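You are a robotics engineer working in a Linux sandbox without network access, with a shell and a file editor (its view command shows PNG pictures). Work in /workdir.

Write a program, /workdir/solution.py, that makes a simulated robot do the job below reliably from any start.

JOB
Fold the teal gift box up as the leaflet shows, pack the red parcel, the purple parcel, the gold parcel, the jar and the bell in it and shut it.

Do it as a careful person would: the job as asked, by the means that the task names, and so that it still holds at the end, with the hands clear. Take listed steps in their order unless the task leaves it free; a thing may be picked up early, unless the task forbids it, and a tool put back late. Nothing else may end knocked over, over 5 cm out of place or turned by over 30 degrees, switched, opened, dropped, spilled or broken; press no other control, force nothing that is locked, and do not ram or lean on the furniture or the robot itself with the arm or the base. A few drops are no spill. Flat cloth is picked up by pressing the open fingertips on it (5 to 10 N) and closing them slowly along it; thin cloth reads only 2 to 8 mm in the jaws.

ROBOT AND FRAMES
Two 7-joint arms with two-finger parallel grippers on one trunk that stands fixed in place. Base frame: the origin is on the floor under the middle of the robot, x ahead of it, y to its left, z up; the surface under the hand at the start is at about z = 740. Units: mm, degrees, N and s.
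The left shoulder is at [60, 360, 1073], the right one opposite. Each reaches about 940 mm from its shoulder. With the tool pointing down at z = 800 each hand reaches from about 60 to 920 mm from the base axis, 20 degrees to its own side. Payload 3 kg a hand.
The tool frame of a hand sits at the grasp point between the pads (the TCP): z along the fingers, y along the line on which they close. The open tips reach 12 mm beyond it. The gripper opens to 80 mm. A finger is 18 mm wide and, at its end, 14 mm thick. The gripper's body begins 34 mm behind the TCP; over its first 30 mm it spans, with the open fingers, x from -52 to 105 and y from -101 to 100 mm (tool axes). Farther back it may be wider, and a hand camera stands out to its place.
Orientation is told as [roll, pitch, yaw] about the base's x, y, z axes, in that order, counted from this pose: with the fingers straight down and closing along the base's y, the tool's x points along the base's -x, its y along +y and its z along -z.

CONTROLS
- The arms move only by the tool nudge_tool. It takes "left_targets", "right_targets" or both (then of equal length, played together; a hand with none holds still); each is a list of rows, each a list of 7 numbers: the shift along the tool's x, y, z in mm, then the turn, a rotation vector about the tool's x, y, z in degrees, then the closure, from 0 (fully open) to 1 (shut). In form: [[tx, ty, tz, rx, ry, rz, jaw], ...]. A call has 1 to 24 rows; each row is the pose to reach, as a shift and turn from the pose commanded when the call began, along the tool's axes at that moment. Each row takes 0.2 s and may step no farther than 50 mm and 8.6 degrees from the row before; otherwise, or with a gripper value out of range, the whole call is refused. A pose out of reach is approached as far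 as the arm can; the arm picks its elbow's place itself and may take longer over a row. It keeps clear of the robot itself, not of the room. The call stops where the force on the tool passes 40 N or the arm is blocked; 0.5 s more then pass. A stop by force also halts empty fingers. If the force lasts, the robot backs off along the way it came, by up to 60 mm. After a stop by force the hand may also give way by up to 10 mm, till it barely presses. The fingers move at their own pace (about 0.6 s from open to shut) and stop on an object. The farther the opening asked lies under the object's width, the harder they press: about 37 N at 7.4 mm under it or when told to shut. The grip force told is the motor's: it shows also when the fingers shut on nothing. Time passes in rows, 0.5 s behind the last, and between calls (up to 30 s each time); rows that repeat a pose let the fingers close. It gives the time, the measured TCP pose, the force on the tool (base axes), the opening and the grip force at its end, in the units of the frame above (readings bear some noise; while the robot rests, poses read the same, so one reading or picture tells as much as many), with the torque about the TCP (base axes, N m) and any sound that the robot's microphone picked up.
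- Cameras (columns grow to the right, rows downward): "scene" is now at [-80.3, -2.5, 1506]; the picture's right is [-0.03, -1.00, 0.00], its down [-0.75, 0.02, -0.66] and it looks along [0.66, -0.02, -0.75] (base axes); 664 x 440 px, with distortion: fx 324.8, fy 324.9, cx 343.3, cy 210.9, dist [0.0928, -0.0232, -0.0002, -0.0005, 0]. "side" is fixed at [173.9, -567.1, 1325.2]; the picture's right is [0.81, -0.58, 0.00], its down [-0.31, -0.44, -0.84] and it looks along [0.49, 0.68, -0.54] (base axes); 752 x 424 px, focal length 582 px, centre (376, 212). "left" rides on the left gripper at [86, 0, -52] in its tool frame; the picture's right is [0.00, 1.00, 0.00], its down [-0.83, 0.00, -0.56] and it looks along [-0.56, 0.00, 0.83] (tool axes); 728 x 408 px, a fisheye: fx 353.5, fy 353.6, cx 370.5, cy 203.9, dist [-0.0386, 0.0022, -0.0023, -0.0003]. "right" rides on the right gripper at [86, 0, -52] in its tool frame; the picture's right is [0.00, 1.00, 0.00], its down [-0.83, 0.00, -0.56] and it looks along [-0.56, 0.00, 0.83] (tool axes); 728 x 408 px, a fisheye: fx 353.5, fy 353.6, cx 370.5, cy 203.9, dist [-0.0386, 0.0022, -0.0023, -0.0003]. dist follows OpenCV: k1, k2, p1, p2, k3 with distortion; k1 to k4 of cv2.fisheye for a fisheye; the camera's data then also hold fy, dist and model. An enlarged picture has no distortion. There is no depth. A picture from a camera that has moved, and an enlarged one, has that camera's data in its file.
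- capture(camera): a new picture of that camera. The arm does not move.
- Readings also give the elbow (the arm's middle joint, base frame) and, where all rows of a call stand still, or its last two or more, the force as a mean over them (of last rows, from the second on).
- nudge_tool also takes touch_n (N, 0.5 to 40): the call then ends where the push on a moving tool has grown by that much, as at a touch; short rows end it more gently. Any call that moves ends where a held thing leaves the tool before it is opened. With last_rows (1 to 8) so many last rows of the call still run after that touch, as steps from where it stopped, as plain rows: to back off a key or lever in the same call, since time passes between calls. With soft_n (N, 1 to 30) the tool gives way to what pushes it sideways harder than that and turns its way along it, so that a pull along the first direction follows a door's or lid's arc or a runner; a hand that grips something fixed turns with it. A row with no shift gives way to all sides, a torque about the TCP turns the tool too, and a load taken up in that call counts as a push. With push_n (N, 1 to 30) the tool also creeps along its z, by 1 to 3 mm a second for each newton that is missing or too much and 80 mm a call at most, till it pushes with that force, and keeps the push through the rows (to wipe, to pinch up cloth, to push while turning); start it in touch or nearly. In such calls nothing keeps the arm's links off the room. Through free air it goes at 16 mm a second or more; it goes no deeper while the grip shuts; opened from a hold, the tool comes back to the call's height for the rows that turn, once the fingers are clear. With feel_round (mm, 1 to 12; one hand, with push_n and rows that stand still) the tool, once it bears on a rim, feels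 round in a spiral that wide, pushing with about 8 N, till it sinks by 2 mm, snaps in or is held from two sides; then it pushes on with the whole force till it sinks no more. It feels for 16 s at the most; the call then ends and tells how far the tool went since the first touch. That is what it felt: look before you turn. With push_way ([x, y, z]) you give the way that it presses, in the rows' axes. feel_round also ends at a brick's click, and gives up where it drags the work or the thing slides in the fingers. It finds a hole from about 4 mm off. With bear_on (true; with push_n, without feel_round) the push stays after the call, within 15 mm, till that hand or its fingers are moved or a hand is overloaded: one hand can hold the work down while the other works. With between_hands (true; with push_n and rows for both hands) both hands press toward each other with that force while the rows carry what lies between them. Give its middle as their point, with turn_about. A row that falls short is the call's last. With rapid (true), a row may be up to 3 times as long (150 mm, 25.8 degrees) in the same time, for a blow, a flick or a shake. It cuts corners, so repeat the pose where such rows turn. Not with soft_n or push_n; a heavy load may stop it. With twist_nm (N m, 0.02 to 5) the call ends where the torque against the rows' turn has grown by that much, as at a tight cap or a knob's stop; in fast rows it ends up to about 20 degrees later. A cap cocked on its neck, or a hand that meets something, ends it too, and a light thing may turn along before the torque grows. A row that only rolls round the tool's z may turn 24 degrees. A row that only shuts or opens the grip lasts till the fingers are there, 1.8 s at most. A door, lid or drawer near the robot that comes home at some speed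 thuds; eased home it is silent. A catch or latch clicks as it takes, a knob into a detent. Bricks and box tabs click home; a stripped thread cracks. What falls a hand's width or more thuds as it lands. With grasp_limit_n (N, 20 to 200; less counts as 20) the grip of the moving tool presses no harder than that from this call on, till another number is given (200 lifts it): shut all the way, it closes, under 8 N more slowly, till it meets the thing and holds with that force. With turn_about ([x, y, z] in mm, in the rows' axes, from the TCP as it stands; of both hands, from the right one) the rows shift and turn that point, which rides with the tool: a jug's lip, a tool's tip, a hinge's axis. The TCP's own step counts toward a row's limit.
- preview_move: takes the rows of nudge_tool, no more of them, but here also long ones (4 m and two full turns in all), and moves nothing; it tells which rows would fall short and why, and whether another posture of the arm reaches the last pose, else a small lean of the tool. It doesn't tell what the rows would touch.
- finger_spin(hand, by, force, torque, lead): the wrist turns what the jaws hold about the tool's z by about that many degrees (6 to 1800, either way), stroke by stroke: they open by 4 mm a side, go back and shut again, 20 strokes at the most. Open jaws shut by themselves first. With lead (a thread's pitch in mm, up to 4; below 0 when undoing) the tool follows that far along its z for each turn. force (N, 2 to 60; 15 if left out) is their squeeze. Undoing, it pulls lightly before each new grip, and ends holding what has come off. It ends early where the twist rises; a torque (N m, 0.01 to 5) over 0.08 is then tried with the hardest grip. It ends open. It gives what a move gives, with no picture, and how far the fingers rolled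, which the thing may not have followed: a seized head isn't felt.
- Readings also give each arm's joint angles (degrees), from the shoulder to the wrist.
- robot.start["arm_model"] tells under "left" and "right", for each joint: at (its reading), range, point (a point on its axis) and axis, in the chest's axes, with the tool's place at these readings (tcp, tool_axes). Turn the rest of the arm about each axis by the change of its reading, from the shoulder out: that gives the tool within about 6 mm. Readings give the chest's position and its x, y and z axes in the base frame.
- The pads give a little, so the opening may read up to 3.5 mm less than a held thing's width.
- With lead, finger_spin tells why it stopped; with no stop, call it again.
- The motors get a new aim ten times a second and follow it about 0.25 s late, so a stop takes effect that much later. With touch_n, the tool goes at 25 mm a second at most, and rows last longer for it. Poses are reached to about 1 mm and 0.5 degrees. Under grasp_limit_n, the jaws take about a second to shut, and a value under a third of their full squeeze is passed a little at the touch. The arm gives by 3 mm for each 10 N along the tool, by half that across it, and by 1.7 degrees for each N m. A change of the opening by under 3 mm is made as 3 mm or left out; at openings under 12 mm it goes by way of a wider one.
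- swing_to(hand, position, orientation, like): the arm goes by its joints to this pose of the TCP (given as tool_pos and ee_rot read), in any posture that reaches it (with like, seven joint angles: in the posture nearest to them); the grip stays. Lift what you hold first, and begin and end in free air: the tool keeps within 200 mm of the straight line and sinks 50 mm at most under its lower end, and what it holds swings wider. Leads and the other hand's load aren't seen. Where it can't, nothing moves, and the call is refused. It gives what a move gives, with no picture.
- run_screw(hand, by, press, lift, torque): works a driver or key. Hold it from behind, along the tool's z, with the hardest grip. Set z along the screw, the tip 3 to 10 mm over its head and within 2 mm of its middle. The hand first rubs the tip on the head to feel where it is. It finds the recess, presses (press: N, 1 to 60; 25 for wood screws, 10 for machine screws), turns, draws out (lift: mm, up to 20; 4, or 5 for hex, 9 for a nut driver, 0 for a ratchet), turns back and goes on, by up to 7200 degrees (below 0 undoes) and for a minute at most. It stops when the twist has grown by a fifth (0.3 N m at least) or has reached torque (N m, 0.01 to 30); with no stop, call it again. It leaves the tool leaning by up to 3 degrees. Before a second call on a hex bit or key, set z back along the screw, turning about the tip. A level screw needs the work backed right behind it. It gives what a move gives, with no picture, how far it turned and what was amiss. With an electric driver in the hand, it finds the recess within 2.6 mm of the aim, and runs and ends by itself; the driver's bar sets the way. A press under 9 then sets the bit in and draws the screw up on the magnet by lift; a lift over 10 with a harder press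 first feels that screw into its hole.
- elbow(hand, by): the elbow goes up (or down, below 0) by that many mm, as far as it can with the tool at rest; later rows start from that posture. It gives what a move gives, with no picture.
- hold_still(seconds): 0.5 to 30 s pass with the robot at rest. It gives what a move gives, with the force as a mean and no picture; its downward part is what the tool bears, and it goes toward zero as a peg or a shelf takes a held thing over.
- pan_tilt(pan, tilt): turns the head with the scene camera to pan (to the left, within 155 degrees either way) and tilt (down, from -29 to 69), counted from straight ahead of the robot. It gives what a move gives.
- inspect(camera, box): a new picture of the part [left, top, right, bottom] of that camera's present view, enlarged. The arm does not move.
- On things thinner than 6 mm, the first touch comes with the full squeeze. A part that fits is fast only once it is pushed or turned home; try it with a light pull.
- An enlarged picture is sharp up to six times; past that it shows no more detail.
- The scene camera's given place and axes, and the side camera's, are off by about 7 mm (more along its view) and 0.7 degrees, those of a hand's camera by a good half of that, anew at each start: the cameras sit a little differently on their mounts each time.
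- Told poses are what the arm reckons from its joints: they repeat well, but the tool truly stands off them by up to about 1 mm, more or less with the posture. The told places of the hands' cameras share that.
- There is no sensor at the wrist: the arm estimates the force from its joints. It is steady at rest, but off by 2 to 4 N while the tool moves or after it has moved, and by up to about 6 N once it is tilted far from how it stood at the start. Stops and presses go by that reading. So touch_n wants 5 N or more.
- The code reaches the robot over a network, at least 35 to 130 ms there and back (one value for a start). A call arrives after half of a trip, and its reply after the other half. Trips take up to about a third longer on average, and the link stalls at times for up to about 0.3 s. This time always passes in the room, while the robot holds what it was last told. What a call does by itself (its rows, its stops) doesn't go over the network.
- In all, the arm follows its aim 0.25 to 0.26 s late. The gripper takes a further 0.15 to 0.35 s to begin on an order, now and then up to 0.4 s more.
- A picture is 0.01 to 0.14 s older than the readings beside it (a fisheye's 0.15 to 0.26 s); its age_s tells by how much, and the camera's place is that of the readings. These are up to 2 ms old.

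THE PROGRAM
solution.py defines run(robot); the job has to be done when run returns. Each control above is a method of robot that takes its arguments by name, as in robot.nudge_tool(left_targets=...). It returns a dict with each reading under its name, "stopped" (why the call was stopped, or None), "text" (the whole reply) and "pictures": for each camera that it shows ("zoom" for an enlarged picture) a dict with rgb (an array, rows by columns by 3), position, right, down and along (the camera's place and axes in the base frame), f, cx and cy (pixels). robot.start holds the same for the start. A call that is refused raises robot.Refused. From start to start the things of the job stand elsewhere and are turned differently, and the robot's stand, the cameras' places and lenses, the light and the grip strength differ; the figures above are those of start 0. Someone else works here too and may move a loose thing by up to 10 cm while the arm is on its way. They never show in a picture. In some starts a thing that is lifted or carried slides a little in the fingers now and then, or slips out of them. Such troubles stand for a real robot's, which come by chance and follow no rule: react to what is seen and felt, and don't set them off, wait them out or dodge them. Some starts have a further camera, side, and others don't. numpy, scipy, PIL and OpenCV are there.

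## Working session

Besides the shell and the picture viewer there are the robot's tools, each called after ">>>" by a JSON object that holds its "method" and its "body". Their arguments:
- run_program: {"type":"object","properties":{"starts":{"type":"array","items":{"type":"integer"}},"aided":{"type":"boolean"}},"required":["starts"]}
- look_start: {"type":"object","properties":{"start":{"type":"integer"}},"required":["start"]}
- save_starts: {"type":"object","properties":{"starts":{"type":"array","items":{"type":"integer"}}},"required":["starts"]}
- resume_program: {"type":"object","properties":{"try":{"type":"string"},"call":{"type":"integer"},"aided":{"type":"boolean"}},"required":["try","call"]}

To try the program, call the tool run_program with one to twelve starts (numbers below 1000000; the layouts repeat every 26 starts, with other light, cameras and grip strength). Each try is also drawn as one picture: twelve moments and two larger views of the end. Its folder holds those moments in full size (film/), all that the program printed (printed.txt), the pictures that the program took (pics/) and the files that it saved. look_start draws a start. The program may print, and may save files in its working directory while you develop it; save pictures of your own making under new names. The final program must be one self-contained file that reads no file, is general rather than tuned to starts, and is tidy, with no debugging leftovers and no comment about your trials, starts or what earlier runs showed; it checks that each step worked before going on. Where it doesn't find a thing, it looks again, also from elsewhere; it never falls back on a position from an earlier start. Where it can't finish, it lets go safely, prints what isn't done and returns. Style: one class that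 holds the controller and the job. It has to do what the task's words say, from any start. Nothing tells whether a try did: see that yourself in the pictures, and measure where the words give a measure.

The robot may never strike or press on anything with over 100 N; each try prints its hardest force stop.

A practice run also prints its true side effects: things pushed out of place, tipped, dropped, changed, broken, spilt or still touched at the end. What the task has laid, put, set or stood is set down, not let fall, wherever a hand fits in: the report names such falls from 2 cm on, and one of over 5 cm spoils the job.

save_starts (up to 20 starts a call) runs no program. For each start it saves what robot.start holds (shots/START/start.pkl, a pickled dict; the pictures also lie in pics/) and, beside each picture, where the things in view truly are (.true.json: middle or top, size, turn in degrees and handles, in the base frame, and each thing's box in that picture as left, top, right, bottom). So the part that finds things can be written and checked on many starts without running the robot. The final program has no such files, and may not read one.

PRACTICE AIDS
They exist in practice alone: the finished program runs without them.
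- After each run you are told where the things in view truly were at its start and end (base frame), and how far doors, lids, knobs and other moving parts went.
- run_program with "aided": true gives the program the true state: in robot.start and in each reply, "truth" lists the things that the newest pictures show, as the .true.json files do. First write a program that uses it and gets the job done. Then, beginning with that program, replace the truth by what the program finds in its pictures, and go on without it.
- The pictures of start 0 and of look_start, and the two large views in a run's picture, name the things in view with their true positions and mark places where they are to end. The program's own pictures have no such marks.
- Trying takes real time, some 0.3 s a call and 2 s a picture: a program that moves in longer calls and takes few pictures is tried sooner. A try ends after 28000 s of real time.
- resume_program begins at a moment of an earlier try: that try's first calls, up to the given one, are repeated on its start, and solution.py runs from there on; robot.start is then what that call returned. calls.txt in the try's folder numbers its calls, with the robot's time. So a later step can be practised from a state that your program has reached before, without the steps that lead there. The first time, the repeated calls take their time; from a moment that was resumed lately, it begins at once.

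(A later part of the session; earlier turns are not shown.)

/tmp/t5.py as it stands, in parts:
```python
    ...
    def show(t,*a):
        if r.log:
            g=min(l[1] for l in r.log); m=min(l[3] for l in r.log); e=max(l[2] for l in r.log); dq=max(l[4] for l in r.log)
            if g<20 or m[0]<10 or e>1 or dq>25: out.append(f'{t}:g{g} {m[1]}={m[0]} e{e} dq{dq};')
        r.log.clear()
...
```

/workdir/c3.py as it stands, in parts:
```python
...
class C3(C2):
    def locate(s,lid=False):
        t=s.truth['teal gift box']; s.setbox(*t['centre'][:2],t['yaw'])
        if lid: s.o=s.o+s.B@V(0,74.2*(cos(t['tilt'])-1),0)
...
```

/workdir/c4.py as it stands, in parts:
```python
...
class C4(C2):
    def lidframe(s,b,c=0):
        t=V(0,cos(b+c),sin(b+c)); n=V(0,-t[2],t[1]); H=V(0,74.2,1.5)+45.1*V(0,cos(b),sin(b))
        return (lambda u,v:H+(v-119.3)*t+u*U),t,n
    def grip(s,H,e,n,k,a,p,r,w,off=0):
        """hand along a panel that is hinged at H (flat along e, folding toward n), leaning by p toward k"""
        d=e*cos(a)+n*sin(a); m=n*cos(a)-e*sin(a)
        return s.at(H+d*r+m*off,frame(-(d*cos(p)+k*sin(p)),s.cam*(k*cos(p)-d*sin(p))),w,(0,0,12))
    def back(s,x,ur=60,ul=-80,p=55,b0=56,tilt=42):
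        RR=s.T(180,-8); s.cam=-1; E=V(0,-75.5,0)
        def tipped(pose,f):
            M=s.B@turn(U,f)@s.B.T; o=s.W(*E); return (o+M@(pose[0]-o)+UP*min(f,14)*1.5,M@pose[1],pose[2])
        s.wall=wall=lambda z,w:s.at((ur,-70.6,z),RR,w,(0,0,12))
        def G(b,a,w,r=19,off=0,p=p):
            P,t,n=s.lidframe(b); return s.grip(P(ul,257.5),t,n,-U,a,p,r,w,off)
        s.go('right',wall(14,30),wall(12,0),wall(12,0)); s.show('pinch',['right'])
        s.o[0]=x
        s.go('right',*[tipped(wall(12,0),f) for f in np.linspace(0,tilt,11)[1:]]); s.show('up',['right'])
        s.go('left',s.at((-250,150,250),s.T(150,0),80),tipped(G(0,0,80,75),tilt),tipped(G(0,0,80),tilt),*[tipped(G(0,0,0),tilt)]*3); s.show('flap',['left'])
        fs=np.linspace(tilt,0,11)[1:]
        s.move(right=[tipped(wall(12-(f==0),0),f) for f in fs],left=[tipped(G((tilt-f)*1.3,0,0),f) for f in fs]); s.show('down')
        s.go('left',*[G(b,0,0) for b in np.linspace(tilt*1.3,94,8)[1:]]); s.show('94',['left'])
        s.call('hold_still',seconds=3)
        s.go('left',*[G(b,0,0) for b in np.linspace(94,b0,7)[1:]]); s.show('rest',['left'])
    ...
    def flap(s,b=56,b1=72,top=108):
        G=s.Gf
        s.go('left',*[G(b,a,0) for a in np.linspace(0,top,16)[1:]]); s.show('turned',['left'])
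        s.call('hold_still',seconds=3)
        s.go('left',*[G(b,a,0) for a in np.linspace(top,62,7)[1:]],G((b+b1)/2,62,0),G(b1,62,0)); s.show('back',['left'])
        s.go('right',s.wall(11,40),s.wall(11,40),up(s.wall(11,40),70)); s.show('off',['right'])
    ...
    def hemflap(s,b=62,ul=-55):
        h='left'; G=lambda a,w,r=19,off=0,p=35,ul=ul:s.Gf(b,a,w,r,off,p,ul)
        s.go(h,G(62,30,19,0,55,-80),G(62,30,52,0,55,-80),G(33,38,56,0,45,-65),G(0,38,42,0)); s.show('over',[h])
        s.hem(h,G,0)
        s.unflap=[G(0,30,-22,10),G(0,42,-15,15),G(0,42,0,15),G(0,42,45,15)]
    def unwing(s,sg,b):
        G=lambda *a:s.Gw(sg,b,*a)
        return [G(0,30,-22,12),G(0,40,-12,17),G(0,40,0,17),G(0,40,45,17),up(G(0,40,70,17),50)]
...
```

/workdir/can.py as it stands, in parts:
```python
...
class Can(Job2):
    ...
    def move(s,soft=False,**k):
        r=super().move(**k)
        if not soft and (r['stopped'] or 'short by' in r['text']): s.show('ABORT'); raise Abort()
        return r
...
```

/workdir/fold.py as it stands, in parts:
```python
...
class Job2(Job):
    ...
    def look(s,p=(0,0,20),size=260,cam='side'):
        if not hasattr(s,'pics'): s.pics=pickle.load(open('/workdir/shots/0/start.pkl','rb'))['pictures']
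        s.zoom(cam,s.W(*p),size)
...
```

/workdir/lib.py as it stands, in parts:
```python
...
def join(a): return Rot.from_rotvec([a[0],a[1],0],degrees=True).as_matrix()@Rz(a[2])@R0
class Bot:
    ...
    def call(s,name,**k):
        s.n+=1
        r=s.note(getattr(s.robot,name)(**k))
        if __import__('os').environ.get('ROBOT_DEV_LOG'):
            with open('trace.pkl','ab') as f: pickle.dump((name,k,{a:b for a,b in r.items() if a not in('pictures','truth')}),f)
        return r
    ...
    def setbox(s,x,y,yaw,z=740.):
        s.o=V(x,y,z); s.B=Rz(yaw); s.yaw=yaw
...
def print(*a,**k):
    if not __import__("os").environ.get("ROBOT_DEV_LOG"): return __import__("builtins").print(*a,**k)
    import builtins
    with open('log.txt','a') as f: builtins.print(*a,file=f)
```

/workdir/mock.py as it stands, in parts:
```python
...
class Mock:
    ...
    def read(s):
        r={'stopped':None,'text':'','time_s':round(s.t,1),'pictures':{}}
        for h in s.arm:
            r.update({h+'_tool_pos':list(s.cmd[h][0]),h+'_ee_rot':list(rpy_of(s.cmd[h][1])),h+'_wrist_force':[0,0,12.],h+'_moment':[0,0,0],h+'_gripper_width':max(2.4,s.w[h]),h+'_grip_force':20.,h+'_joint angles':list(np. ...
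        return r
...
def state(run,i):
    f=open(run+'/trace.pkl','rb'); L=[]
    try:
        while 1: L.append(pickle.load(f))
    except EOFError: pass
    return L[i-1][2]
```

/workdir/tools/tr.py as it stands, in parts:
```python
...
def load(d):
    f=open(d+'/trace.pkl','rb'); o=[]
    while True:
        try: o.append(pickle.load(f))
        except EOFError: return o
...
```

```bash
cd /workdir; ./q 300 | sed 's/ j\[[^]]*\]//g'; ./m 1 '*' 3 620; ls runs/058_start0/pics
```

```text
18:33:59
== 058_start0
#10 red parcel g20.1 [0.7, 0.6, -2.1] [0.3, 1.5, -3.2]: r [294.6 71.7 100.4] F[-1.5 0.2 -3.2] w39.5 || RLW=103.6 RS=89.0 RBE=88.5 RFE=89.6 LLW=94.1 BW=40.1 box[454, 199, 741] y-95.0 t0
#13 down: r [-72.8 5.9 34.7] F[ 0.1 -2.7 4.5] w39.5 || LS=89.0 LBE=88.4 IW=93.3 WT=85.8 FW=89.4 box[454, 199, 741] y-95.0 t0
#15 put: r [-70.7 5. 101.5] F[-0.4 0.4 -2.7] w54.6 || box[454, 199, 741] y-95.0 t0
 red[-71.9 6.8 20. ]y90 pur[283.6 189.4 17. ]y178 gol[382.3 288.4 17. ]y150 jar[389. 131.4 16. ]y102 bel[243.4 293.3 17. ]y95
#21 purple parcel g19.1 [-0.4, 0.3, -3.5] [0.3, -1.4, -5]: r [283. 188.7 100.3] F[ 1.4 0.4 -5. ] w43.4 || LF=91.0 box[454, 199, 741] y-95.0 t0
#24 down: r [-4.5 6.6 40.2] F[ 3.4 -1.6 13.5] w42.8 || BW=36.3 box[456, 211, 741] y-91.0 t0
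#26 put: r [ -4.1 5.8 102.8] F[-0.2 -1.2 -1.6] w54.9 || box[456, 211, 741] y-91.0 t0
 red[-72.1 6.7 20. ]y90 pur[-4.1 6.9 20. ]y90 gol[413.5 259.3 17. ]y146 jar[409.3 102.2 16. ]y98 bel[275.3 273.8 17. ]y91
#32 gold parcel g19.4 [-0.1, 1.5, -2.4] [-2.3, 0.3, -2.7]: r [413.4 258.7 100.6] F[-0.3 -2.3 -2.7] w44.5 || box[456, 211, 741] y-91.0 t0
#35 pushed: r [35.6 5.9 35.1] F[ 0.9 -0.1 -2.8] w44.5 || box[456, 211, 741] y-91.0 t0
 red[-72.1 6.7 20. ]y90 pur[-23.1 6.6 20. ]y90 gol[35.9 5.6 21. ]y90 jar[409.3 102.2 16. ]y98 bel[275.3 273.8 17. ]y91
#37 down: r [73.1 6.2 34.3] F[-0.6 -0.6 0.4] w44.5 || box[456, 211, 741] y-91.0 t0
#39 put: r [ 71.7 5.4 102.7] F[ 0.8 0.6 -3.8] w54.6 || box[456, 211, 741] y-91.0 t0
 red[-72.1 6.7 20. ]y90 pur[-23.1 6.6 20. ]y90 gol[72.9 5.3 20. ]y90 jar[409.3 102.2 16. ]y98 bel[275.3 273.8 17. ]y91
#45 jar g21.5 [0.2, -0.4, -1.7] [0, 0.5, -2.2]: r [409.3 101.9 99.3] F[-0.5 -0. -2.2] w39.5 || box[456, 211, 741] y-91.0 t0
#48 down: r [ 22.1 -19. 32.2] F[ 2.1 -1. 1.3] w39.5 || box[456, 211, 741] y-91.0 t0
#50 put: r [ 21.6 -19.6 100.4] F[-0.4 -0. -2.3] w45.4 || box[456, 211, 741] y-91.0 t0
 red[-72.1 6.7 20. ]y90 pur[-23.1 6.6 20. ]y90 gol[72.9 5.3 20. ]y90 jar[ 22.3 -19.6 19. ]y98 bel[275.3 273.8 17. ]y91
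#56 bell g20.6 [-0.1, -1.4, -2.1] [-0.1, 0.3, -1.6]: r [275.4 274. 88.8] F[-0.3 -0.1 -1.6] w35.8 || box[456, 211, 741] y-91.0 t0
#59 down: r [21.2 43. 28.4] F[ 3.3 -3.6 10.3] w32.2 || box[444, 236, 741] y-84.0 t0
#61 put: r [22.1 42.7 90.8] F[ 0. 0.4 -1.9] w45.1 || box[444, 236, 741] y-84.0 t0
 red[-71.6 7.5 20. ]y90 pur[-23.3 7.5 20. ]y91 gol[74.1 6.3 20. ]y90 jar[ 23.1 -19.5 19. ]y98 bel[18.5 42.3 20. ]y94
/workdir/runs/058_start0 6
177_right.json
177_right.png
178_zoom.json
178_zoom.png
179_scene.json
179_scene.png
241_right.json
241_right.png
242_zoom.json
242_zoom.png
```

```bash
cd /workdir
cat > c5.py <<'E'
from c4 import *
class C5(C4):
    def pick(s,name,wid,z,wc,yaw=None):
        h='right'; t=s.truth[name]; c=V(*t['centre'][:2],740)
        if yaw is None: yaw=(t['yaw']-45+90)%180-90+45
        R=Rz(yaw)@R0; P=lambda dz,w:(c+UP*(dz+12),R,J(w))
        s.go(h,P(110,wid+24),P(45,wid+24),P(z,wid+24),P(z,wid+6),P(z,wid+6))
        s.go(h,P(z,wc),P(z,wc),P(z,wc)); s.show(f'{name} g{s.g(h)}',[h]); s.go(h,P(z+8,wc),P(z+70,wc)); s.wc=wc
        s.show(f'{name} g{s.g(h)}',[h])
    def items(s): print('   ',' '.join(f"{k[:3]}{s.loc(s.truth[k]['centre'])}y{(s.truth[k]['yaw']-s.yaw)%180:.0f}" for k in ('red parcel','purple parcel','gold parcel','jar','bell') if k in s.truth))
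    def put(s,u,v,psi,wid,z,via=()):
        h='right'; R=s.T(psi); P=lambda u,dz,w=s.wc,v=v:s.at((u,v,z+3+dz),R,w,(0,0,12)); u0=via[0] if via else u
        s.go(h,P(250,70,v=-10),P(u0,70,v=-10),P(u0,40),P(u0,25),P(u0,12),P(u0,3))
        if via: s.go(h,*[P(x,3) for x in via],step=6); s.show(f'pushed g{s.g(h)}',[h]); s.locate(); s.go(h,P(u,3),step=12)
        s.go(h,P(u,0),P(u,-.5)); s.show(f'down g{s.g(h)}',[h])
        d=-np.sign(u)*1.5*(abs(u)>50)
        s.go(h,P(u+d,0,wid+5),P(u+d,0,wid+5),P(u+d,0,wid+5),P(u+d,20,wid+5),P(u+d,70,wid+5),P(250,90,wid+5,-10)); s.show('put',[h]); s.locate(); s.items()
    def pack(s):
        s.pick('red parcel',50,19,48); s.put(-72,6,90,50,19)
        s.pick('purple parcel',50,19,46.5); s.put(-4,6,90,50,19)
        s.pick('gold parcel',50,19,45); s.put(73,6,90,50,19,(65,35.5))
        s.pick('jar',41,17,37,90); s.put(22,-19,180,41,17)
        s.pick('bell',12,26,3,90); s.put(22,30,180,14,26)
    def shut(s,b0=38,ul=-50,ur=90):
        RR=s.T(180,-42); RL=s.T(0,-12); sy=np.sign(RL[1,1]); ax=-RR[:,2]
        wall=lambda back,w:s.at(V(ur,-70.6,33)+UP*back,RR,w,(0,0,12))
        s.go('right',wall(70,22),wall(25,22),wall(0,22),wall(0,0),wall(0,0),grasp_limit_n=200); s.show('hold',['right'])
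        s.setbox(525,s.o[1],-90); s.go('right',wall(0,0),step=10)
        def push(th,out=0,b=90):
            b=min(th,b); P,t,n=s.lidframe(b,th-b)
            p=P(ul,259)-n*1.5+V(0,out,-13) if th<90 else P(ul,241)-n*(1.5+out)
            return s.at(p,RL,80,(0,sy*40,12))
        s.go('left',up(push(b0,18),90),push(b0,18),push(b0,5),*[push(a) for a in np.linspace(b0,86,8)]); s.show('86')
        s.go('left',*[push(a) for a in np.linspace(92,108,4)]); s.show('108'); s.call('capture',camera='scene')
        s.go('right',wall(0,20),wall(0,20),wall(0,20)); s.show('open')
        s.go('right',s.at((ur+25,-70.6,62),RR,20,(0,0,12)),s.at((220,-110,110),RR,20),s.at((300,-110,200),s.T(150,0),30)); s.show('off',['right'])
        for a in (120,135,150,160,166,172,178,181):
            s.go('left',push(a-2),push(a),step=10); s.show(f'{a}',['left'])
            if a in(160,172): s.look((0,0,40),160)
            if s.F('left')[2]>20: break
        s.look((0,0,40),160)
        s.call('hold_still',seconds=3)
        s.go('left',up(push(180),6),up(push(180),12)); s.show('rel',['left']); s.look((0,0,40),160)
        s.go('left',up(push(180),25),up(push(180),40),step=4); s.show('rel',['left']); s.look((0,0,40),160)
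E
cat > solution.py <<'E'
import sys,os; sys.path.insert(0,'/workdir'); os.environ['ROBOT_DEV_LOG']='1'
from c5 import *
def run(robot):
    try: main(C5(robot))
    except Abort: pass
def main(s):
    s.locate(); s.cam=-1
    s.move(left=[s.at((-330,60,260),s.T(0,0),80)],right=[(V(560,-100,960),Rz(0)@R0,0)])
    s.pack(); s.call('capture',camera='scene')
    s.move(left=[s.at((-150,200,260),s.T(0,-15),80)],right=[s.at((220,-70,150),s.T(180,-40),36)])
    s.shut()
E
```

```text
(no output)
```

>>> {"method": "resume_program", "body": {"try": "054_start0", "call": 133, "aided": true}}

```text
start 0: the program ran to its end; ended at 376 s after 16 calls; force stops 0; side effects: gold parcel was let fall 4 cm into its place; picture: runs/059_start0/film.png
truly, at the start (base frame, mm): teal gift box middle [568.0, 123.0, 741.0], turned 4.0 degrees; red parcel middle [501.0, -100.0, 757.0], turned 152.0 degrees; teal gift box inside top [568.0, 125.0, 743.0], turned 4.0 degrees; purple parcel middle [614.0, -102.0, 757.0], turned -93.0 degrees; gold parcel middle [708.0, -207.0, 757.0], turned -125.0 degrees; jar middle [551.0, -200.0, 756.0], turned 7.0 degrees; bell middle [725.0, -69.0, 757.0], turned 180.0 degrees; teal gift box right back ear middle [705.0, 229.0, 741.0], turned to 0.0 degrees (shut 90.0, open 0.0); red saddle middle [598.0, -345.0, 760.0], turned -5.0 degrees; teal gift box back wall middle [561.0, 220.0, 741.0], turned to -0.0 degrees (shut 90.0, open 0.0); teal gift box right lid wing middle [688.0, 323.0, 741.0], turned to 0.0 degrees (shut 90.0, open 0.0); teal gift box lid middle [555.0, 311.0, 741.0], turned to 0.0 degrees (shut 90.0, open 0.0); teal gift box right side middle [712.0, 133.0, 741.0], turned to 0.0 degrees (shut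 90.0, open 0.0); wooden elephant middle [714.0, -452.0, 791.0], turned -86.0 degrees; red wheel with axle middle [598.0, -470.0, 768.0], turned -69.0 degrees; yellow seat middle [503.0, -345.0, 751.0], turned 3.0 degrees
truly, at the end (base frame, mm): teal gift box middle [454.0, 199.0, 741.0], turned -95.0 degrees; red parcel middle [466.0, 270.0, 760.0], turned 175.0 degrees; teal gift box inside top [455.0, 198.0, 743.0], turned -95.0 degrees; purple parcel middle [459.0, 203.0, 760.0], turned 175.0 degrees; gold parcel middle [704.0, -205.0, 757.0], turned -123.0 degrees; jar middle [551.0, -200.0, 756.0], turned 7.0 degrees; bell middle [725.0, -69.0, 757.0], turned 180.0 degrees; red saddle middle [598.0, -345.0, 760.0], turned -5.0 degrees; wooden elephant middle [714.0, -452.0, 791.0], turned -86.0 degrees; yellow seat middle [503.0, -345.0, 751.0], turned 3.0 degrees; red wheel with axle middle [598.0, -470.0, 768.0], turned -69.0 degrees; rattle middle [473.0, 665.0, 780.0], turned -90.0 degrees; teal gift box left lid wing middle [616.0, 300.0, 830.0], turned to 94.1 degrees (shut 90.0, open 0.0); teal gift box right lid wing middle [596.0, 73.0, 830.0], turned to 103.5 degrees (shut 90.0, open 0.0); red wheel with axle middle [518.0, -470.0, 768.0], turned -69.0 degrees; teal gift box left side middle [464.0, 320.0, 764.0], turned to 89.0 degrees (shut 90.0, open 0.0)
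truly, parts that move: teal gift box right back ear turns from 90 (shut) to 0 (open) degrees: 0 at the start, 0 to 88.5 on the way, 88.5 at the end; teal gift box back wall turns from 90 (shut) to 0 (open) degrees: -0 at the start, -0 to 40.1 on the way, 40 at the end; teal gift box right lid wing turns from 90 (shut) to 0 (open) degrees: 0 at the start, 0 to 103.6 on the way, 103.5 at the end; teal gift box lid turns from 90 (shut) to 0 (open) degrees: 0 at the start, 0 to 0.5 on the way, 0.5 at the end; teal gift box right side turns from 90 (shut) to 0 (open) degrees: 0 at the start, 0 to 89 on the way, 89 at the end; teal gift box left lid wing turns from 90 (shut) to 0 (open) degrees: 94.1 at the start, 94.1 to 94.1 on the way, 94.1 at the end; teal gift box lid flap turns from 90 (shut) to 0 (open) degrees: 91 at the start, 91 to 91 on the way, 91 at the end; teal gift box wall top turns from 90 (shut) to 0 (open) degrees: 85.8 at the start, 85.8 to 85.8 on the way, 85.8 at the end
```

```bash
cd /workdir; ./q 300 | sed 's/ j\[[^]]*\]//g'; ./m 1 '*' 3 620
```

```text
18:37:56
== 059_start0
#3 red parcel g3.4: r [294.7 71.4 31.3] F[ 0.8 -0.8 -1.6] w49.0 || RS=89.0 RBE=88.5 RLW=103.6 LLW=94.1 BW=40.1 box[454, 199, 741] y-95.0 t0
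#4 red parcel g3.7: r [294.9 71.5 100.9] F[-1.6 2. -2.1] w49.0 || box[454, 199, 741] y-95.0 t0
#6 down g5.9: r [-72.3 5.9 36.8] F[ 2.8 -2.4 7. ] w49.3 || LS=89.0 LBE=88.4 IW=93.3 WT=85.8 FW=89.4 box[454, 199, 741] y-95.0 t0
#7 put: r [249. -9.8 123.6] F[ 0. 0.6 -1.4] w55.4 || box[454, 199, 741] y-95.0 t0
 red[-70.8 5.9 20. ]y90 pur[283.6 189.4 17. ]y178 gol[382.3 288.4 17. ]y150 jar[389. 131.4 16. ]y102 bel[243.4 293.3 17. ]y95
#9 purple parcel g7.8: r [283. 189.4 30.9] F[ 0.6 -0.6 -1.4] w48.4 || box[454, 199, 741] y-95.0 t0
#10 purple parcel g7.4: r [283.3 189.8 100.8] F[-0.1 -0. -2.3] w48.4 || LF=91.0 box[454, 199, 741] y-95.0 t0
#12 down g6.8: r [-4.5 6.1 33.6] F[1.6 0.6 1.7] w48.4 || box[454, 199, 741] y-95.0 t0
#13 put: r [249.9 -10.3 123.8] F[-1.8 -0.3 -2.4] w55.4 || box[454, 199, 741] y-95.0 t0
 red[-71.8 5.8 20. ]y90 pur[-4.4 4.6 20. ]y90 gol[382.3 288.4 17. ]y150 jar[389. 131.4 16. ]y102 bel[243.4 293.3 17. ]y95
#15 gold parcel g14.1: r [381.6 288.5 31.2] F[-1.3 -1.5 -3.1] w47.9 || box[454, 199, 741] y-95.0 t0
 stopped: stopped in row 3 (right hand): the held thing left the tool
#16 ABORT: l [-330.5 59.9 260.9] F[1.1 1.7 0.6] w80.1 | r [381.1 288.4 101.4] F[-2.1 1.3 -2.7] w43.4 || box[454, 199, 741] y-95.0 t0
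/workdir/runs/059_start0 1
```

View /workdir/view/m.png

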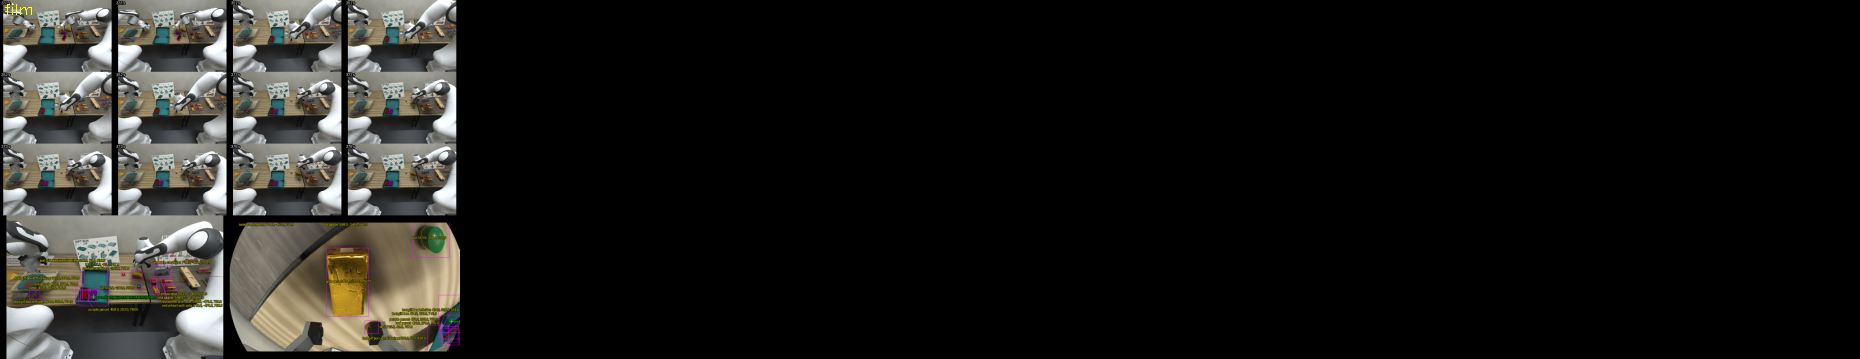

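```bash
cd /workdir
python3 - <<'E'
s=open('/workdir/c5.py').read()
s=s.replace("""    def pick(s,name,wid,z,wc,yaw=None):
""","""    def pick(s,*a):
        for i in range(3):
            try: return s.pick1(*a)
            except Abort: pass
    def pick1(s,name,wid,z,wc,yaw=None):
""").replace("50,19,48)","50,19,46)").replace("50,19,46.5)","50,19,46)").replace("50,19,45)","50,19,46)")
open('/workdir/c5.py','w').write(s)
E
sed -i "s/fs=sorted(glob.glob(d+'\/pics\/'+a\[1\]+'.png'))+sorted(glob.glob(d+'\/'+a\[1\]+'.png'))/fs=sorted(glob.glob(d+'\/pics\/'+a[1]+'.png')) or sorted(glob.glob(d+'\/'+a[1]+'.png'))/" m
```

```text
(no output)
```

>>> {"method": "resume_program", "body": {"try": "054_start0", "call": 133, "aided": true}}

```text
start 0: the program ran to its end; ended at 450 s after 53 calls; force stops 1, the hardest at 47 N; side effects: wish box lid is still touched; picture: runs/060_start0/film.png
truly, at the start (base frame, mm): teal gift box middle [568.0, 123.0, 741.0], turned 4.0 degrees; red parcel middle [501.0, -100.0, 757.0], turned 152.0 degrees; teal gift box inside top [568.0, 125.0, 743.0], turned 4.0 degrees; purple parcel middle [614.0, -102.0, 757.0], turned -93.0 degrees; gold parcel middle [708.0, -207.0, 757.0], turned -125.0 degrees; jar middle [551.0, -200.0, 756.0], turned 7.0 degrees; bell middle [725.0, -69.0, 757.0], turned 180.0 degrees; teal gift box right back ear middle [705.0, 229.0, 741.0], turned to 0.0 degrees (shut 90.0, open 0.0); red saddle middle [598.0, -345.0, 760.0], turned -5.0 degrees; teal gift box back wall middle [561.0, 220.0, 741.0], turned to -0.0 degrees (shut 90.0, open 0.0); teal gift box right lid wing middle [688.0, 323.0, 741.0], turned to 0.0 degrees (shut 90.0, open 0.0); teal gift box lid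 middle [555.0, 311.0, 741.0], turned to 0.0 degrees (shut 90.0, open 0.0); teal gift box right side middle [712.0, 133.0, 741.0], turned to 0.0 degrees (shut 90.0, open 0.0); wooden elephant middle [714.0, -452.0, 791.0], turned -86.0 degrees; red wheel with axle middle [598.0, -470.0, 768.0], turned -69.0 degrees; yellow seat middle [503.0, -345.0, 751.0], turned 3.0 degrees
truly, at the end (base frame, mm): teal gift box middle [504.0, 194.0, 741.0], turned -82.0 degrees; red parcel middle [500.0, 272.0, 760.0], turned -172.0 degrees; teal gift box inside top [506.0, 194.0, 743.0], turned -82.0 degrees; gold parcel middle [523.0, 124.0, 760.0], turned -172.0 degrees; teal gift box lid flap middle [443.0, 185.0, 806.0], turned to 86.0 degrees (shut 90.0, open 0.0); teal gift box wall top middle [434.0, 184.0, 787.0], turned to 88.1 degrees (shut 90.0, open 0.0); teal gift box left lid wing middle [492.0, 309.0, 789.0], turned to 93.9 degrees (shut 90.0, open 0.0); teal gift box inner wall middle [438.0, 184.0, 765.0], turned to 91.0 degrees (shut 90.0, open 0.0); teal gift box front wall middle [431.0, 183.0, 764.0], turned to 89.3 degrees (shut 90.0, open 0.0); teal gift box lid middle [515.0, 195.0, 805.0], turned to 78.8 degrees (shut 90.0, open 0.0); teal gift box left side middle [487.0, 315.0, 764.0], turned to 89.0 degrees (shut 90.0, open 0.0); teal gift box left back ear middle [561.0, 299.0, 764.0], turned to 89.2 degrees (shut 90.0, open 0.0); teal gift box back wall middle [579.0, 205.0, 764.0], turned to 85.8 degrees (shut 90.0, open 0.0); teal gift box right lid wing middle [524.0, 82.0, 790.0], turned to 103.3 degrees (shut 90.0, open 0.0); teal gift box right side middle [522.0, 73.0, 764.0], turned to 89.0 degrees (shut 90.0, open 0.0); teal gift box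 right back ear middle [588.0, 108.0, 764.0], turned to 89.2 degrees (shut 90.0, open 0.0)
truly, parts that move: teal gift box right back ear turns from 90 (shut) to 0 (open) degrees: 0 at the start, 0 to 90.1 on the way, 89.2 at the end; teal gift box back wall turns from 90 (shut) to 0 (open) degrees: -0 at the start, -0 to 90.6 on the way, 85.8 at the end; teal gift box right lid wing turns from 90 (shut) to 0 (open) degrees: 0 at the start, 0 to 103.6 on the way, 103.3 at the end; teal gift box lid turns from 90 (shut) to 0 (open) degrees: 0 at the start, 0 to 78.9 on the way, 78.8 at the end; teal gift box right side turns from 90 (shut) to 0 (open) degrees: 0 at the start, 0 to 89 on the way, 89 at the end; teal gift box left lid wing turns from 90 (shut) to 0 (open) degrees: 94.1 at the start, 93.9 to 94.1 on the way, 93.9 at the end; teal gift box lid flap turns from 90 (shut) to 0 (open) degrees: 91 at the start, 85.1 to 91.2 on the way, 86 at the end; teal gift box wall top turns from 90 (shut) to 0 (open) degrees: 85.8 at the start, 84.7 to 88.1 on the way, 88.1 at the end
```

```bash
cd /workdir; ./q 300 | sed 's/ j\[[^]]*\]//g'; ./m 1 '*' 3 620
```

```text
18:42:00
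== 060_start0
#3 red parcel g8.7: r [295.1 71.5 31.1] F[-0.2 -0.4 -1.4] w48.2 || RS=89.0 RBE=88.5 RLW=103.6 LLW=94.1 BW=40.1 box[454, 199, 741] y-95.0 t0
#4 red parcel g9.3: r [294.6 71.2 101.2] F[-1.3 2. -2.2] w48.2 || box[454, 199, 741] y-95.0 t0
#6 down g9.8: r [-72.1 5.6 34.2] F[ 1.5 -0.7 3. ] w48.2 || LS=89.0 LBE=88.4 IW=93.3 WT=85.8 FW=89.4 box[454, 199, 741] y-95.0 t0
#7 put: r [249.9 -10.5 123.3] F[-0.4 0.3 -1.9] w55.2 || box[454, 199, 741] y-95.0 t0
 red[-70.8 5.9 20. ]y90 pur[283.6 189.4 17. ]y178 gol[382.3 288.4 17. ]y150 jar[389. 131.4 16. ]y102 bel[243.4 293.3 17. ]y95
#9 purple parcel g9.8: r [284.1 189.4 30.6] F[-0.9 -1.9 -3.1] w48.2 || box[454, 199, 741] y-95.0 t0
#10 purple parcel g10.2: r [284.6 189.2 100.1] F[-1. 1.2 -3.4] w48.2 || LF=91.0 box[454, 199, 741] y-95.0 t0
#12 down g10.3: r [-4.2 5.6 33.5] F[ 0.8 -2.4 1.2] w48.2 || box[454, 199, 741] y-95.0 t0
#13 put: r [248.6 -9.3 124.1] F[ 0.1 0.1 -3.2] w55.2 || box[454, 199, 741] y-95.0 t0
 red[-70.8 5.9 20. ]y90 pur[-3.5 5.7 20. ]y90 gol[382.3 288.4 17. ]y150 jar[389. 131.4 16. ]y102 bel[243.4 293.3 17. ]y95
#15 gold parcel g10.7: r [382.8 288.1 31. ] F[-0.6 0. -0.4] w48.2 || box[454, 199, 741] y-95.0 t0
#16 gold parcel g10.6: r [382. 288.3 100.7] F[ 0.6 -1.4 -3.3] w48.2 || box[454, 199, 741] y-95.0 t0
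#18 pushed g10.4: r [36. 5.4 35.5] F[ 1. -0.8 -1.9] w48.2 || box[454, 199, 741] y-95.0 t0
#20 down g10.5: r [73. 5.9 34. ] F[ 0.4 -0.3 1. ] w48.2 || box[454, 199, 741] y-95.0 t0
#21 put: r [250.3 -10.4 123.4] F[ 0.1 -0.5 -2.2] w55.2 || box[454, 199, 741] y-95.0 t0
 red[-77.8 6.2 20. ]y90 pur[-27.5 4.6 20. ]y90 gol[72.7 6.4 20. ]y90 jar[389. 131.4 16. ]y102 bel[243.4 293.3 17. ]y95
#23 jar g13.9: r [389.2 131.1 29.3] F[-1. -0.7 -1.7] w39.8 || box[454, 199, 741] y-95.0 t0
#24 jar g13.9: r [389.4 131.2 98.8] F[ 1.3 1. -3.8] w39.8 || box[454, 199, 741] y-95.0 t0
#26 down g14.6: r [ 22.1 -19.7 32.2] F[0.8 0.1 3.1] w39.8 || box[454, 199, 741] y-95.0 t0
#27 put: r [249.9 -9.8 122. ] F[-0.5 0.3 -2.1] w45.9 || box[454, 199, 741] y-95.0 t0
 red[-77.8 6.2 20. ]y90 pur[-27.5 4.6 20. ]y90 gol[72.7 6.4 20. ]y90 jar[ 22.8 -20.1 19. ]y98 bel[243.4 293.3 17. ]y95
#29 bell g25.8: r [243.2 293.1 37.2] F[ 0.9 -0.3 -3.4] w10.6 || box[454, 199, 741] y-95.0 t0
#30 bell g25.3: r [243.3 293.4 106.8] F[ 0.8 1.7 -3.2] w10.6 || box[454, 199, 741] y-95.0 t0
#32 down g26.5: r [22. 29.6 40.4] F[ 1. -0.7 1.3] w10.6 || box[454, 199, 741] y-95.0 t0
#33 put: r [250.6 -9.1 130.6] F[-2.2 -0.4 -2.6] w18.8 || box[454, 199, 741] y-95.0 t0
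 red[-77.8 6.2 20. ]y90 pur[-27.5 4.6 20. ]y90 gol[72.7 6.4 20. ]y90 jar[ 22.8 -20.1 19. ]y98 bel[22.6 29.1 20. ]y90
#36 hold: r [ 97.5 -71.3 41.2] F[-0.9 0.8 -3.4] w9.2 || IW=94.6 box[454, 198, 742] y-95.0 t0
#38 86: l [-53.1 48.7 183.8] F[-0.4 1.9 0.3] w80.1 | r [ 98.4 -70.7 40.9] F[ 1.1 0.9 -2. ] w9.2 || L=5.9 box[524, 198, 742] y-90.0 t0
#39 108: l [-53.4 -1.7 174.3] F[-1.1 1.4 -0.3] w80.1 | r [ 98.4 -71. 40.5] F[ 0.6 0.5 -2.6] w9.2 || L=16.2 RBE=90.1 box[524, 199, 742] y-90.0 t0
#41 open: l [-53.3 -1.8 174.5] F[-0.3 0.3 0.8] w80.1 | r [ 98.3 -70.8 41.5] F[ 0.6 0.5 -1.8] w20.2 || WT=84.7 L=10.9 box[515, 196, 741] y-86.0 t0
#42 off: r [ 299.3 -109.5 200.4] F[-0.9 0.3 -2.3] w30.2 || L=10.0 LBE=90.0 BW=90.5 box[514, 196, 741] y-85.0 t0
#43 120: l [-53.3 -24.9 164.3] F[-1.2 1.9 1. ] w80.1 || L=17.0 box[505, 194, 741] y-83.0 t0
#44 135: l [-53.4 -50.4 145.5] F[-0.9 2.2 2.1] w80.1 || L=32.7 box[505, 194, 741] y-82.0 t0
#45 150: l [-53.2 -70. 120.8] F[-0.2 1.7 0.1] w80.1 || L=50.6 box[504, 194, 741] y-82.0 t0
#46 160: l [-53.3 -79.8 101.5] F[-0.4 1.1 0.9] w80.1 || L=63.9 box[505, 194, 741] y-82.0 t0
#48 166: l [-53.2 -83.8 89.5] F[ 0.2 -1.2 2.1] w80.1 || L=71.8 box[505, 194, 741] y-82.0 t0
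#49 172: l [-53.5 -81.3 83.6] F[-0.7 3.5 21.1] w80.1 || LF=85.1 L=78.8 LBE=89.3 BW=85.7 box[505, 194, 741] y-82.0 t0
 stopped: stopped in row 2 (left hand): the force on the tool passed its limit at 47 N (the readings are from after the stop)
#53 ABORT: l [-53.9 -80.5 82.6] F[0.9 2.6 1.9] w80.1 | r [ 299.3 -109. 200.3] F[-0.2 -0.7 -1.7] w30.2 || LF=86.0 WT=88.1 IW=91.0 box[504, 194, 741] y-82.0 t0
/workdir/runs/060_start0 5
```

View /workdir/view/m.png

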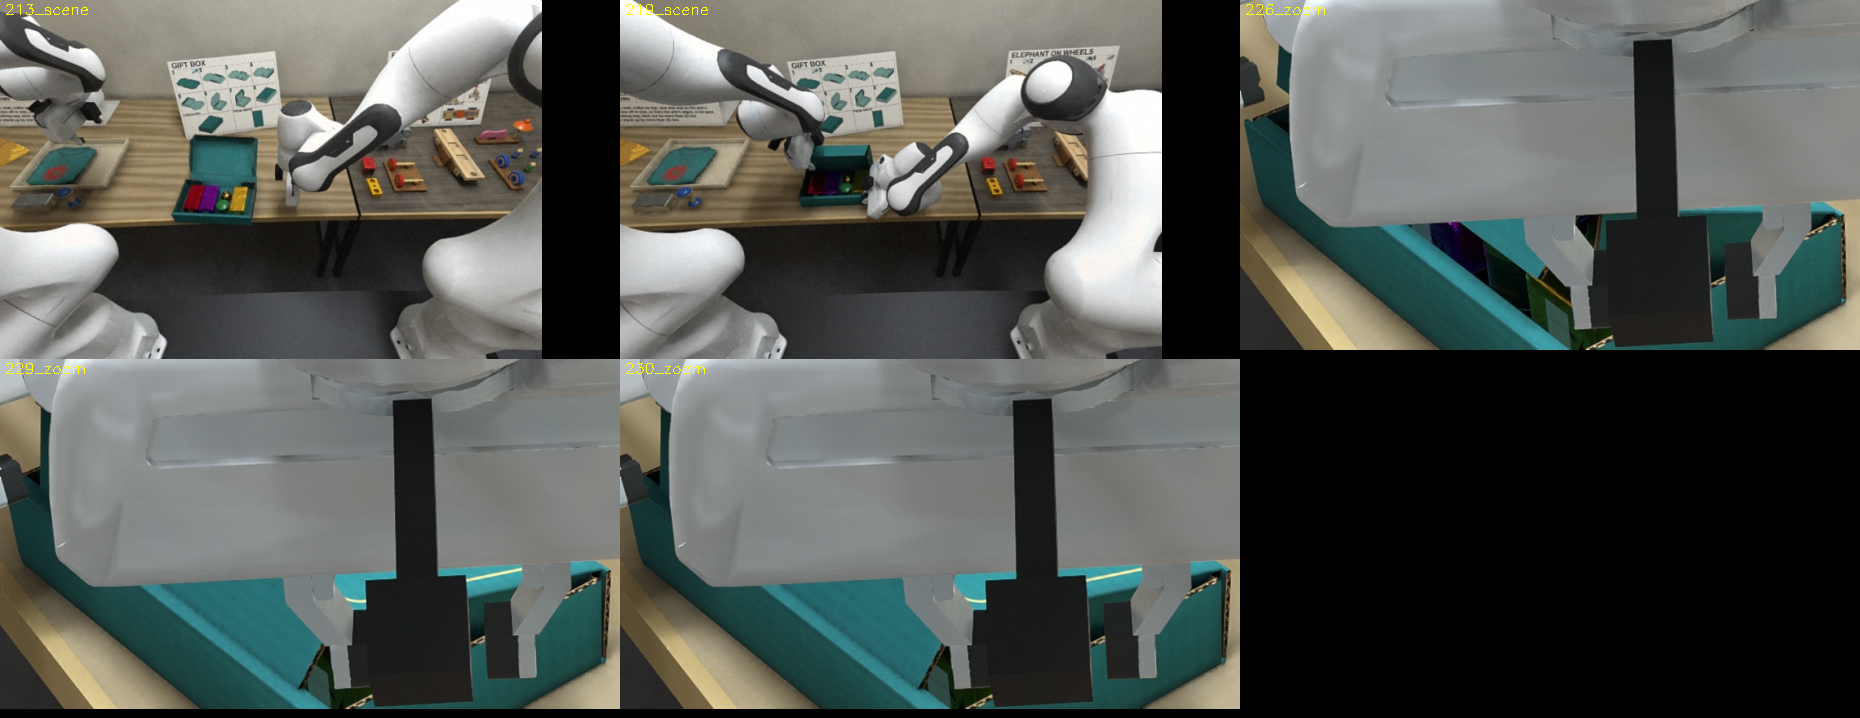

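```bash
cd /workdir
python3 - <<'E'
s=open('/workdir/c5.py').read()
s+='''    def wingpinch(s,sg,b):
        h=HAND[sg]; G=lambda *a:s.Gw(sg,b,*a)
        s.go(h,up(G(0,70,90),40),G(0,70,55),G(0,70),*[G(0,0)]*3); s.show('pinched',[h])
    def wingfold(s,sg,b,w=0,top=108):
        h=HAND[sg]; G=lambda *a:s.Gw(sg,b,*a)
        s.go(h,*[G(a,0) for a in np.linspace(0,top,15)[1:]]); s.show('turned',[h])
        s.call('hold_still',seconds=2)
        s.go(h,*[G(a,0) for a in np.linspace(top,62,7)[1:]],G(62,30),G(62,30,52),G(30,38,52,0),G(0,38,40,0)); s.show('over',[h])
        s.hem(h,G,w)
    def lid(s,x=460,b=59,b2=54):
        s.back(x,b0=b); s.flap(b,b)
        s.go('right',s.at((220,0,180),s.T(150,-20),70))
        s.wingpinch(1,b); s.hemflap(b); s.call('hold_still',seconds=5)
        s.go('left',*s.unflap); s.show('rel')
        s.move(left=[s.at((-230,150,260),s.T(60,0),70)],right=[s.Gw(1,b2,0,0)])
        s.wingpinch(-1,b2); s.wingfold(-1,b2); s.wingfold(1,b2,14); s.call('hold_still',seconds=4)
        s.go('right',*s.unwing(1,b2)); s.show('rel')
        s.go('left',s.Gw(-1,45,0,0,-23,1.5),*s.unwing(-1,45)); s.show('rel'); s.locate()
'''
s=s.replace("def shut(s,b0=38,ul=-50,ur=90)","def shut(s,b0=38,ul=-10,ur=92)")
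s=s.replace("if s.F('left')[2]>20: break","if s.F('left')[2]>18: return")
s=s.replace("s.look((0,0,40),160)","s.call('capture',camera='left')")
s=s.replace("s.at((300,-110,200),s.T(150,0),30)","s.at((330,-110,200),s.T(150,0),30)")
open('/workdir/c5.py','w').write(s)
E
cat > solution.py <<'E'
import sys,os; sys.path.insert(0,'/workdir'); os.environ['ROBOT_DEV_LOG']='1'
from c5 import *
def run(robot):
    try: main(C5(robot))
    except Abort: pass
def main(s):
    s.locate(); s.lid()
    s.move(left=[s.at((-330,60,260),s.T(0,0),80)],right=[(V(560,-100,960),Rz(0)@R0,0)]); s.locate()
    s.pack(); s.call('capture',camera='scene')
    s.move(left=[s.at((-150,200,260),s.T(0,-15),80)],right=[s.at((220,-70,150),s.T(180,-40),36)])
    s.shut()
E
cat > /tmp/t3.py <<'E'
import sys; sys.path.insert(0,'/workdir')
from mock import *
import builtins,solution,c5,c4,c2,can,fold,lib
for m in (c5,c4,c2,lib,can,fold): m.print=lambda *a,**k:None
r=Mock(0,state('/workdir/runs/050_start0',16),True); s=c5.C5(r); s.look=lambda *a:None; s.setbox(481,191,-90); s.locate=lambda *a:None
s.truth={t['name']:t for t in json.load(open('/workdir/shots/0/pics/000_scene.true.json'))}
def show(t,*a):
    builtins.print(t,[l[1] for l in r.log],min([l[3] for l in r.log]or[0]),'err',max([l[2] for l in r.log]or[0]),'dq',max([l[4] for l in r.log]or[0])); r.log.clear()
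s.show=show
solution.main(s); builtins.print(r.t)
E
python3 /tmp/t3.py | awk '{printf "%s; ", $0}'; rm -f trace.pkl log.txt
```

```text
Traceback (most recent call last):
  File "/tmp/t3.py", line 6, in <module>
    s.truth={t['name']:t for t in json.load(open('/workdir/shots/0/pics/000_scene.true.json'))}
             ~^^^^^^^^
TypeError: string indices must be integers, not 'str'
```

```bash
cd /workdir; sed -i "s/000_scene.true.json'))}/000_scene.true.json'))['things']}/" /tmp/t3.py; python3 /tmp/t3.py | awk '{printf "%s; ", $0}'; rm -f trace.pkl log.txt
```

```text
pinch [146] (55, 'rj6') err 0 dq 13; up [156] (45, 'rj6') err 0 dq 10; flap [209, 210] (10, 'lj7') err 0 dq 8; down [193] (19, 'lj7') err 0 dq 10; 94 [128] (34, 'lj4') err 0 dq 8; rest [134] (38, 'lj7') err 0 dq 8; turned [116] (38, 'lj4') err 0 dq 11; back [122] (38, 'lj4') err 0 dq 12; off [146] (52, 'rj4') err 0 dq 4; pinched [173, 210] (28, 'rj4') err 0 dq 15; over [198] (26, 'lj7') err 0 dq 12; 90 [176] (27, 'lj7') err 0 dq 3; in [167] (29, 'lj7') err 0 dq 1; hem g20.0 [167] (30, 'lj7') err 0 dq 1; rel [168] (26, 'lj7') err 0 dq 4; pinched [207, 263] (30, 'rj2') err 0 dq 9; turned [140, 118] (29, 'lj6') err 0 dq 16; over [125] (29, 'lj6') err 0 dq 17; 90 [245] (46, 'lj2') err 0 dq 2; in [224] (46, 'lj2') err 0 dq 1; hem g20.0 [224] (46, 'lj2') err 0 dq 1; turned [102, 81] (32, 'rj2') err 0 dq 10; over [86] (33, 'rj6') err 0 dq 16; 90 [206] (34, 'rj2') err 0 dq 2; in [185] (34, 'rj2') err 0 dq 1; hem g20.0 [185] (33, 'rj2') err 0 dq 1; rel [186] (34, 'rj2') err 0 dq 3; rel [280] (41, 'lj2') err 0 dq 9; red parcel g20.0 [381, 392, 437] (38, 'lj4') err 0 dq 10; red parcel g20.0 [427] (39, 'rj4') err 0 dq 5; down g20.0 [89, 137] (36, 'rj4') err 0 dq 10; put [89] (35, 'rj4') err 0 dq 11; purple parcel g20.0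 [378, 465] (37, 'rj4') err 0 dq 8; purple parcel g20.0 [441] (55, 'rj2') err 0 dq 4; down g20.0 [147, 185] (36, 'rj4') err 0 dq 8; put [146] (35, 'rj4') err 0 dq 8; gold parcel g20.0 [391, 545] (38, 'rj4') err 0 dq 10; gold parcel g20.0 [520] (51, 'rj2') err 0 dq 3; pushed g20.0 [209, 214] (36, 'rj4') err 0 dq 10; down g20.0 [222, 247] (52, 'rj7') err 0 dq 2; put [215] (35, 'rj4') err 0 dq 7; jar g20.0 [386, 526] (35, 'rj4') err 0 dq 9; jar g20.0 [516] (41, 'rj4') err 0 dq 5; down g20.0 [171, 208] (36, 'rj4') err 0 dq 8; put [172] (36, 'rj4') err 0 dq 7; bell g20.0 [383, 438] (40, 'rj2') err 0 dq 11; bell g20.0 [411] (41, 'rj2') err 0 dq 3; down g20.0 [167, 201] (36, 'rj4') err 0 dq 11; put [167] (36, 'rj4') err 0 dq 9; hold [389, 296] (14, 'rj6') err 0 dq 10; 86 [303, 124] (15, 'rj6') err 0 dq 5; 108 [104] (32, 'lj4') err 0 dq 3; open [104] (23, 'rj6') err 0 dq 0; off [116] (19, 'rj4') err 0 dq 19; 120 [204] (28, 'lj4') err 0 dq 2; 135 [196] (23, 'lj4') err 0 dq 1; 150 [197] (20, 'lj4') err 0 dq 2; 160 [204] (18, 'lj4') err 0 dq 3; 166 [210] (18, 'lj4') err 0 dq 4; 172 [214] (18, 'lj4') err 0 dq 4; 178 [218] (18, 'lj4') err 0 dq 4; 181 [219] (18, 'lj4') err 0 dq 2; rel [217] (18, 'lj4') err 0 dq 3; rel [208] (17, 'lj4') err 0 dq 2; 190.39999999999824; 
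```

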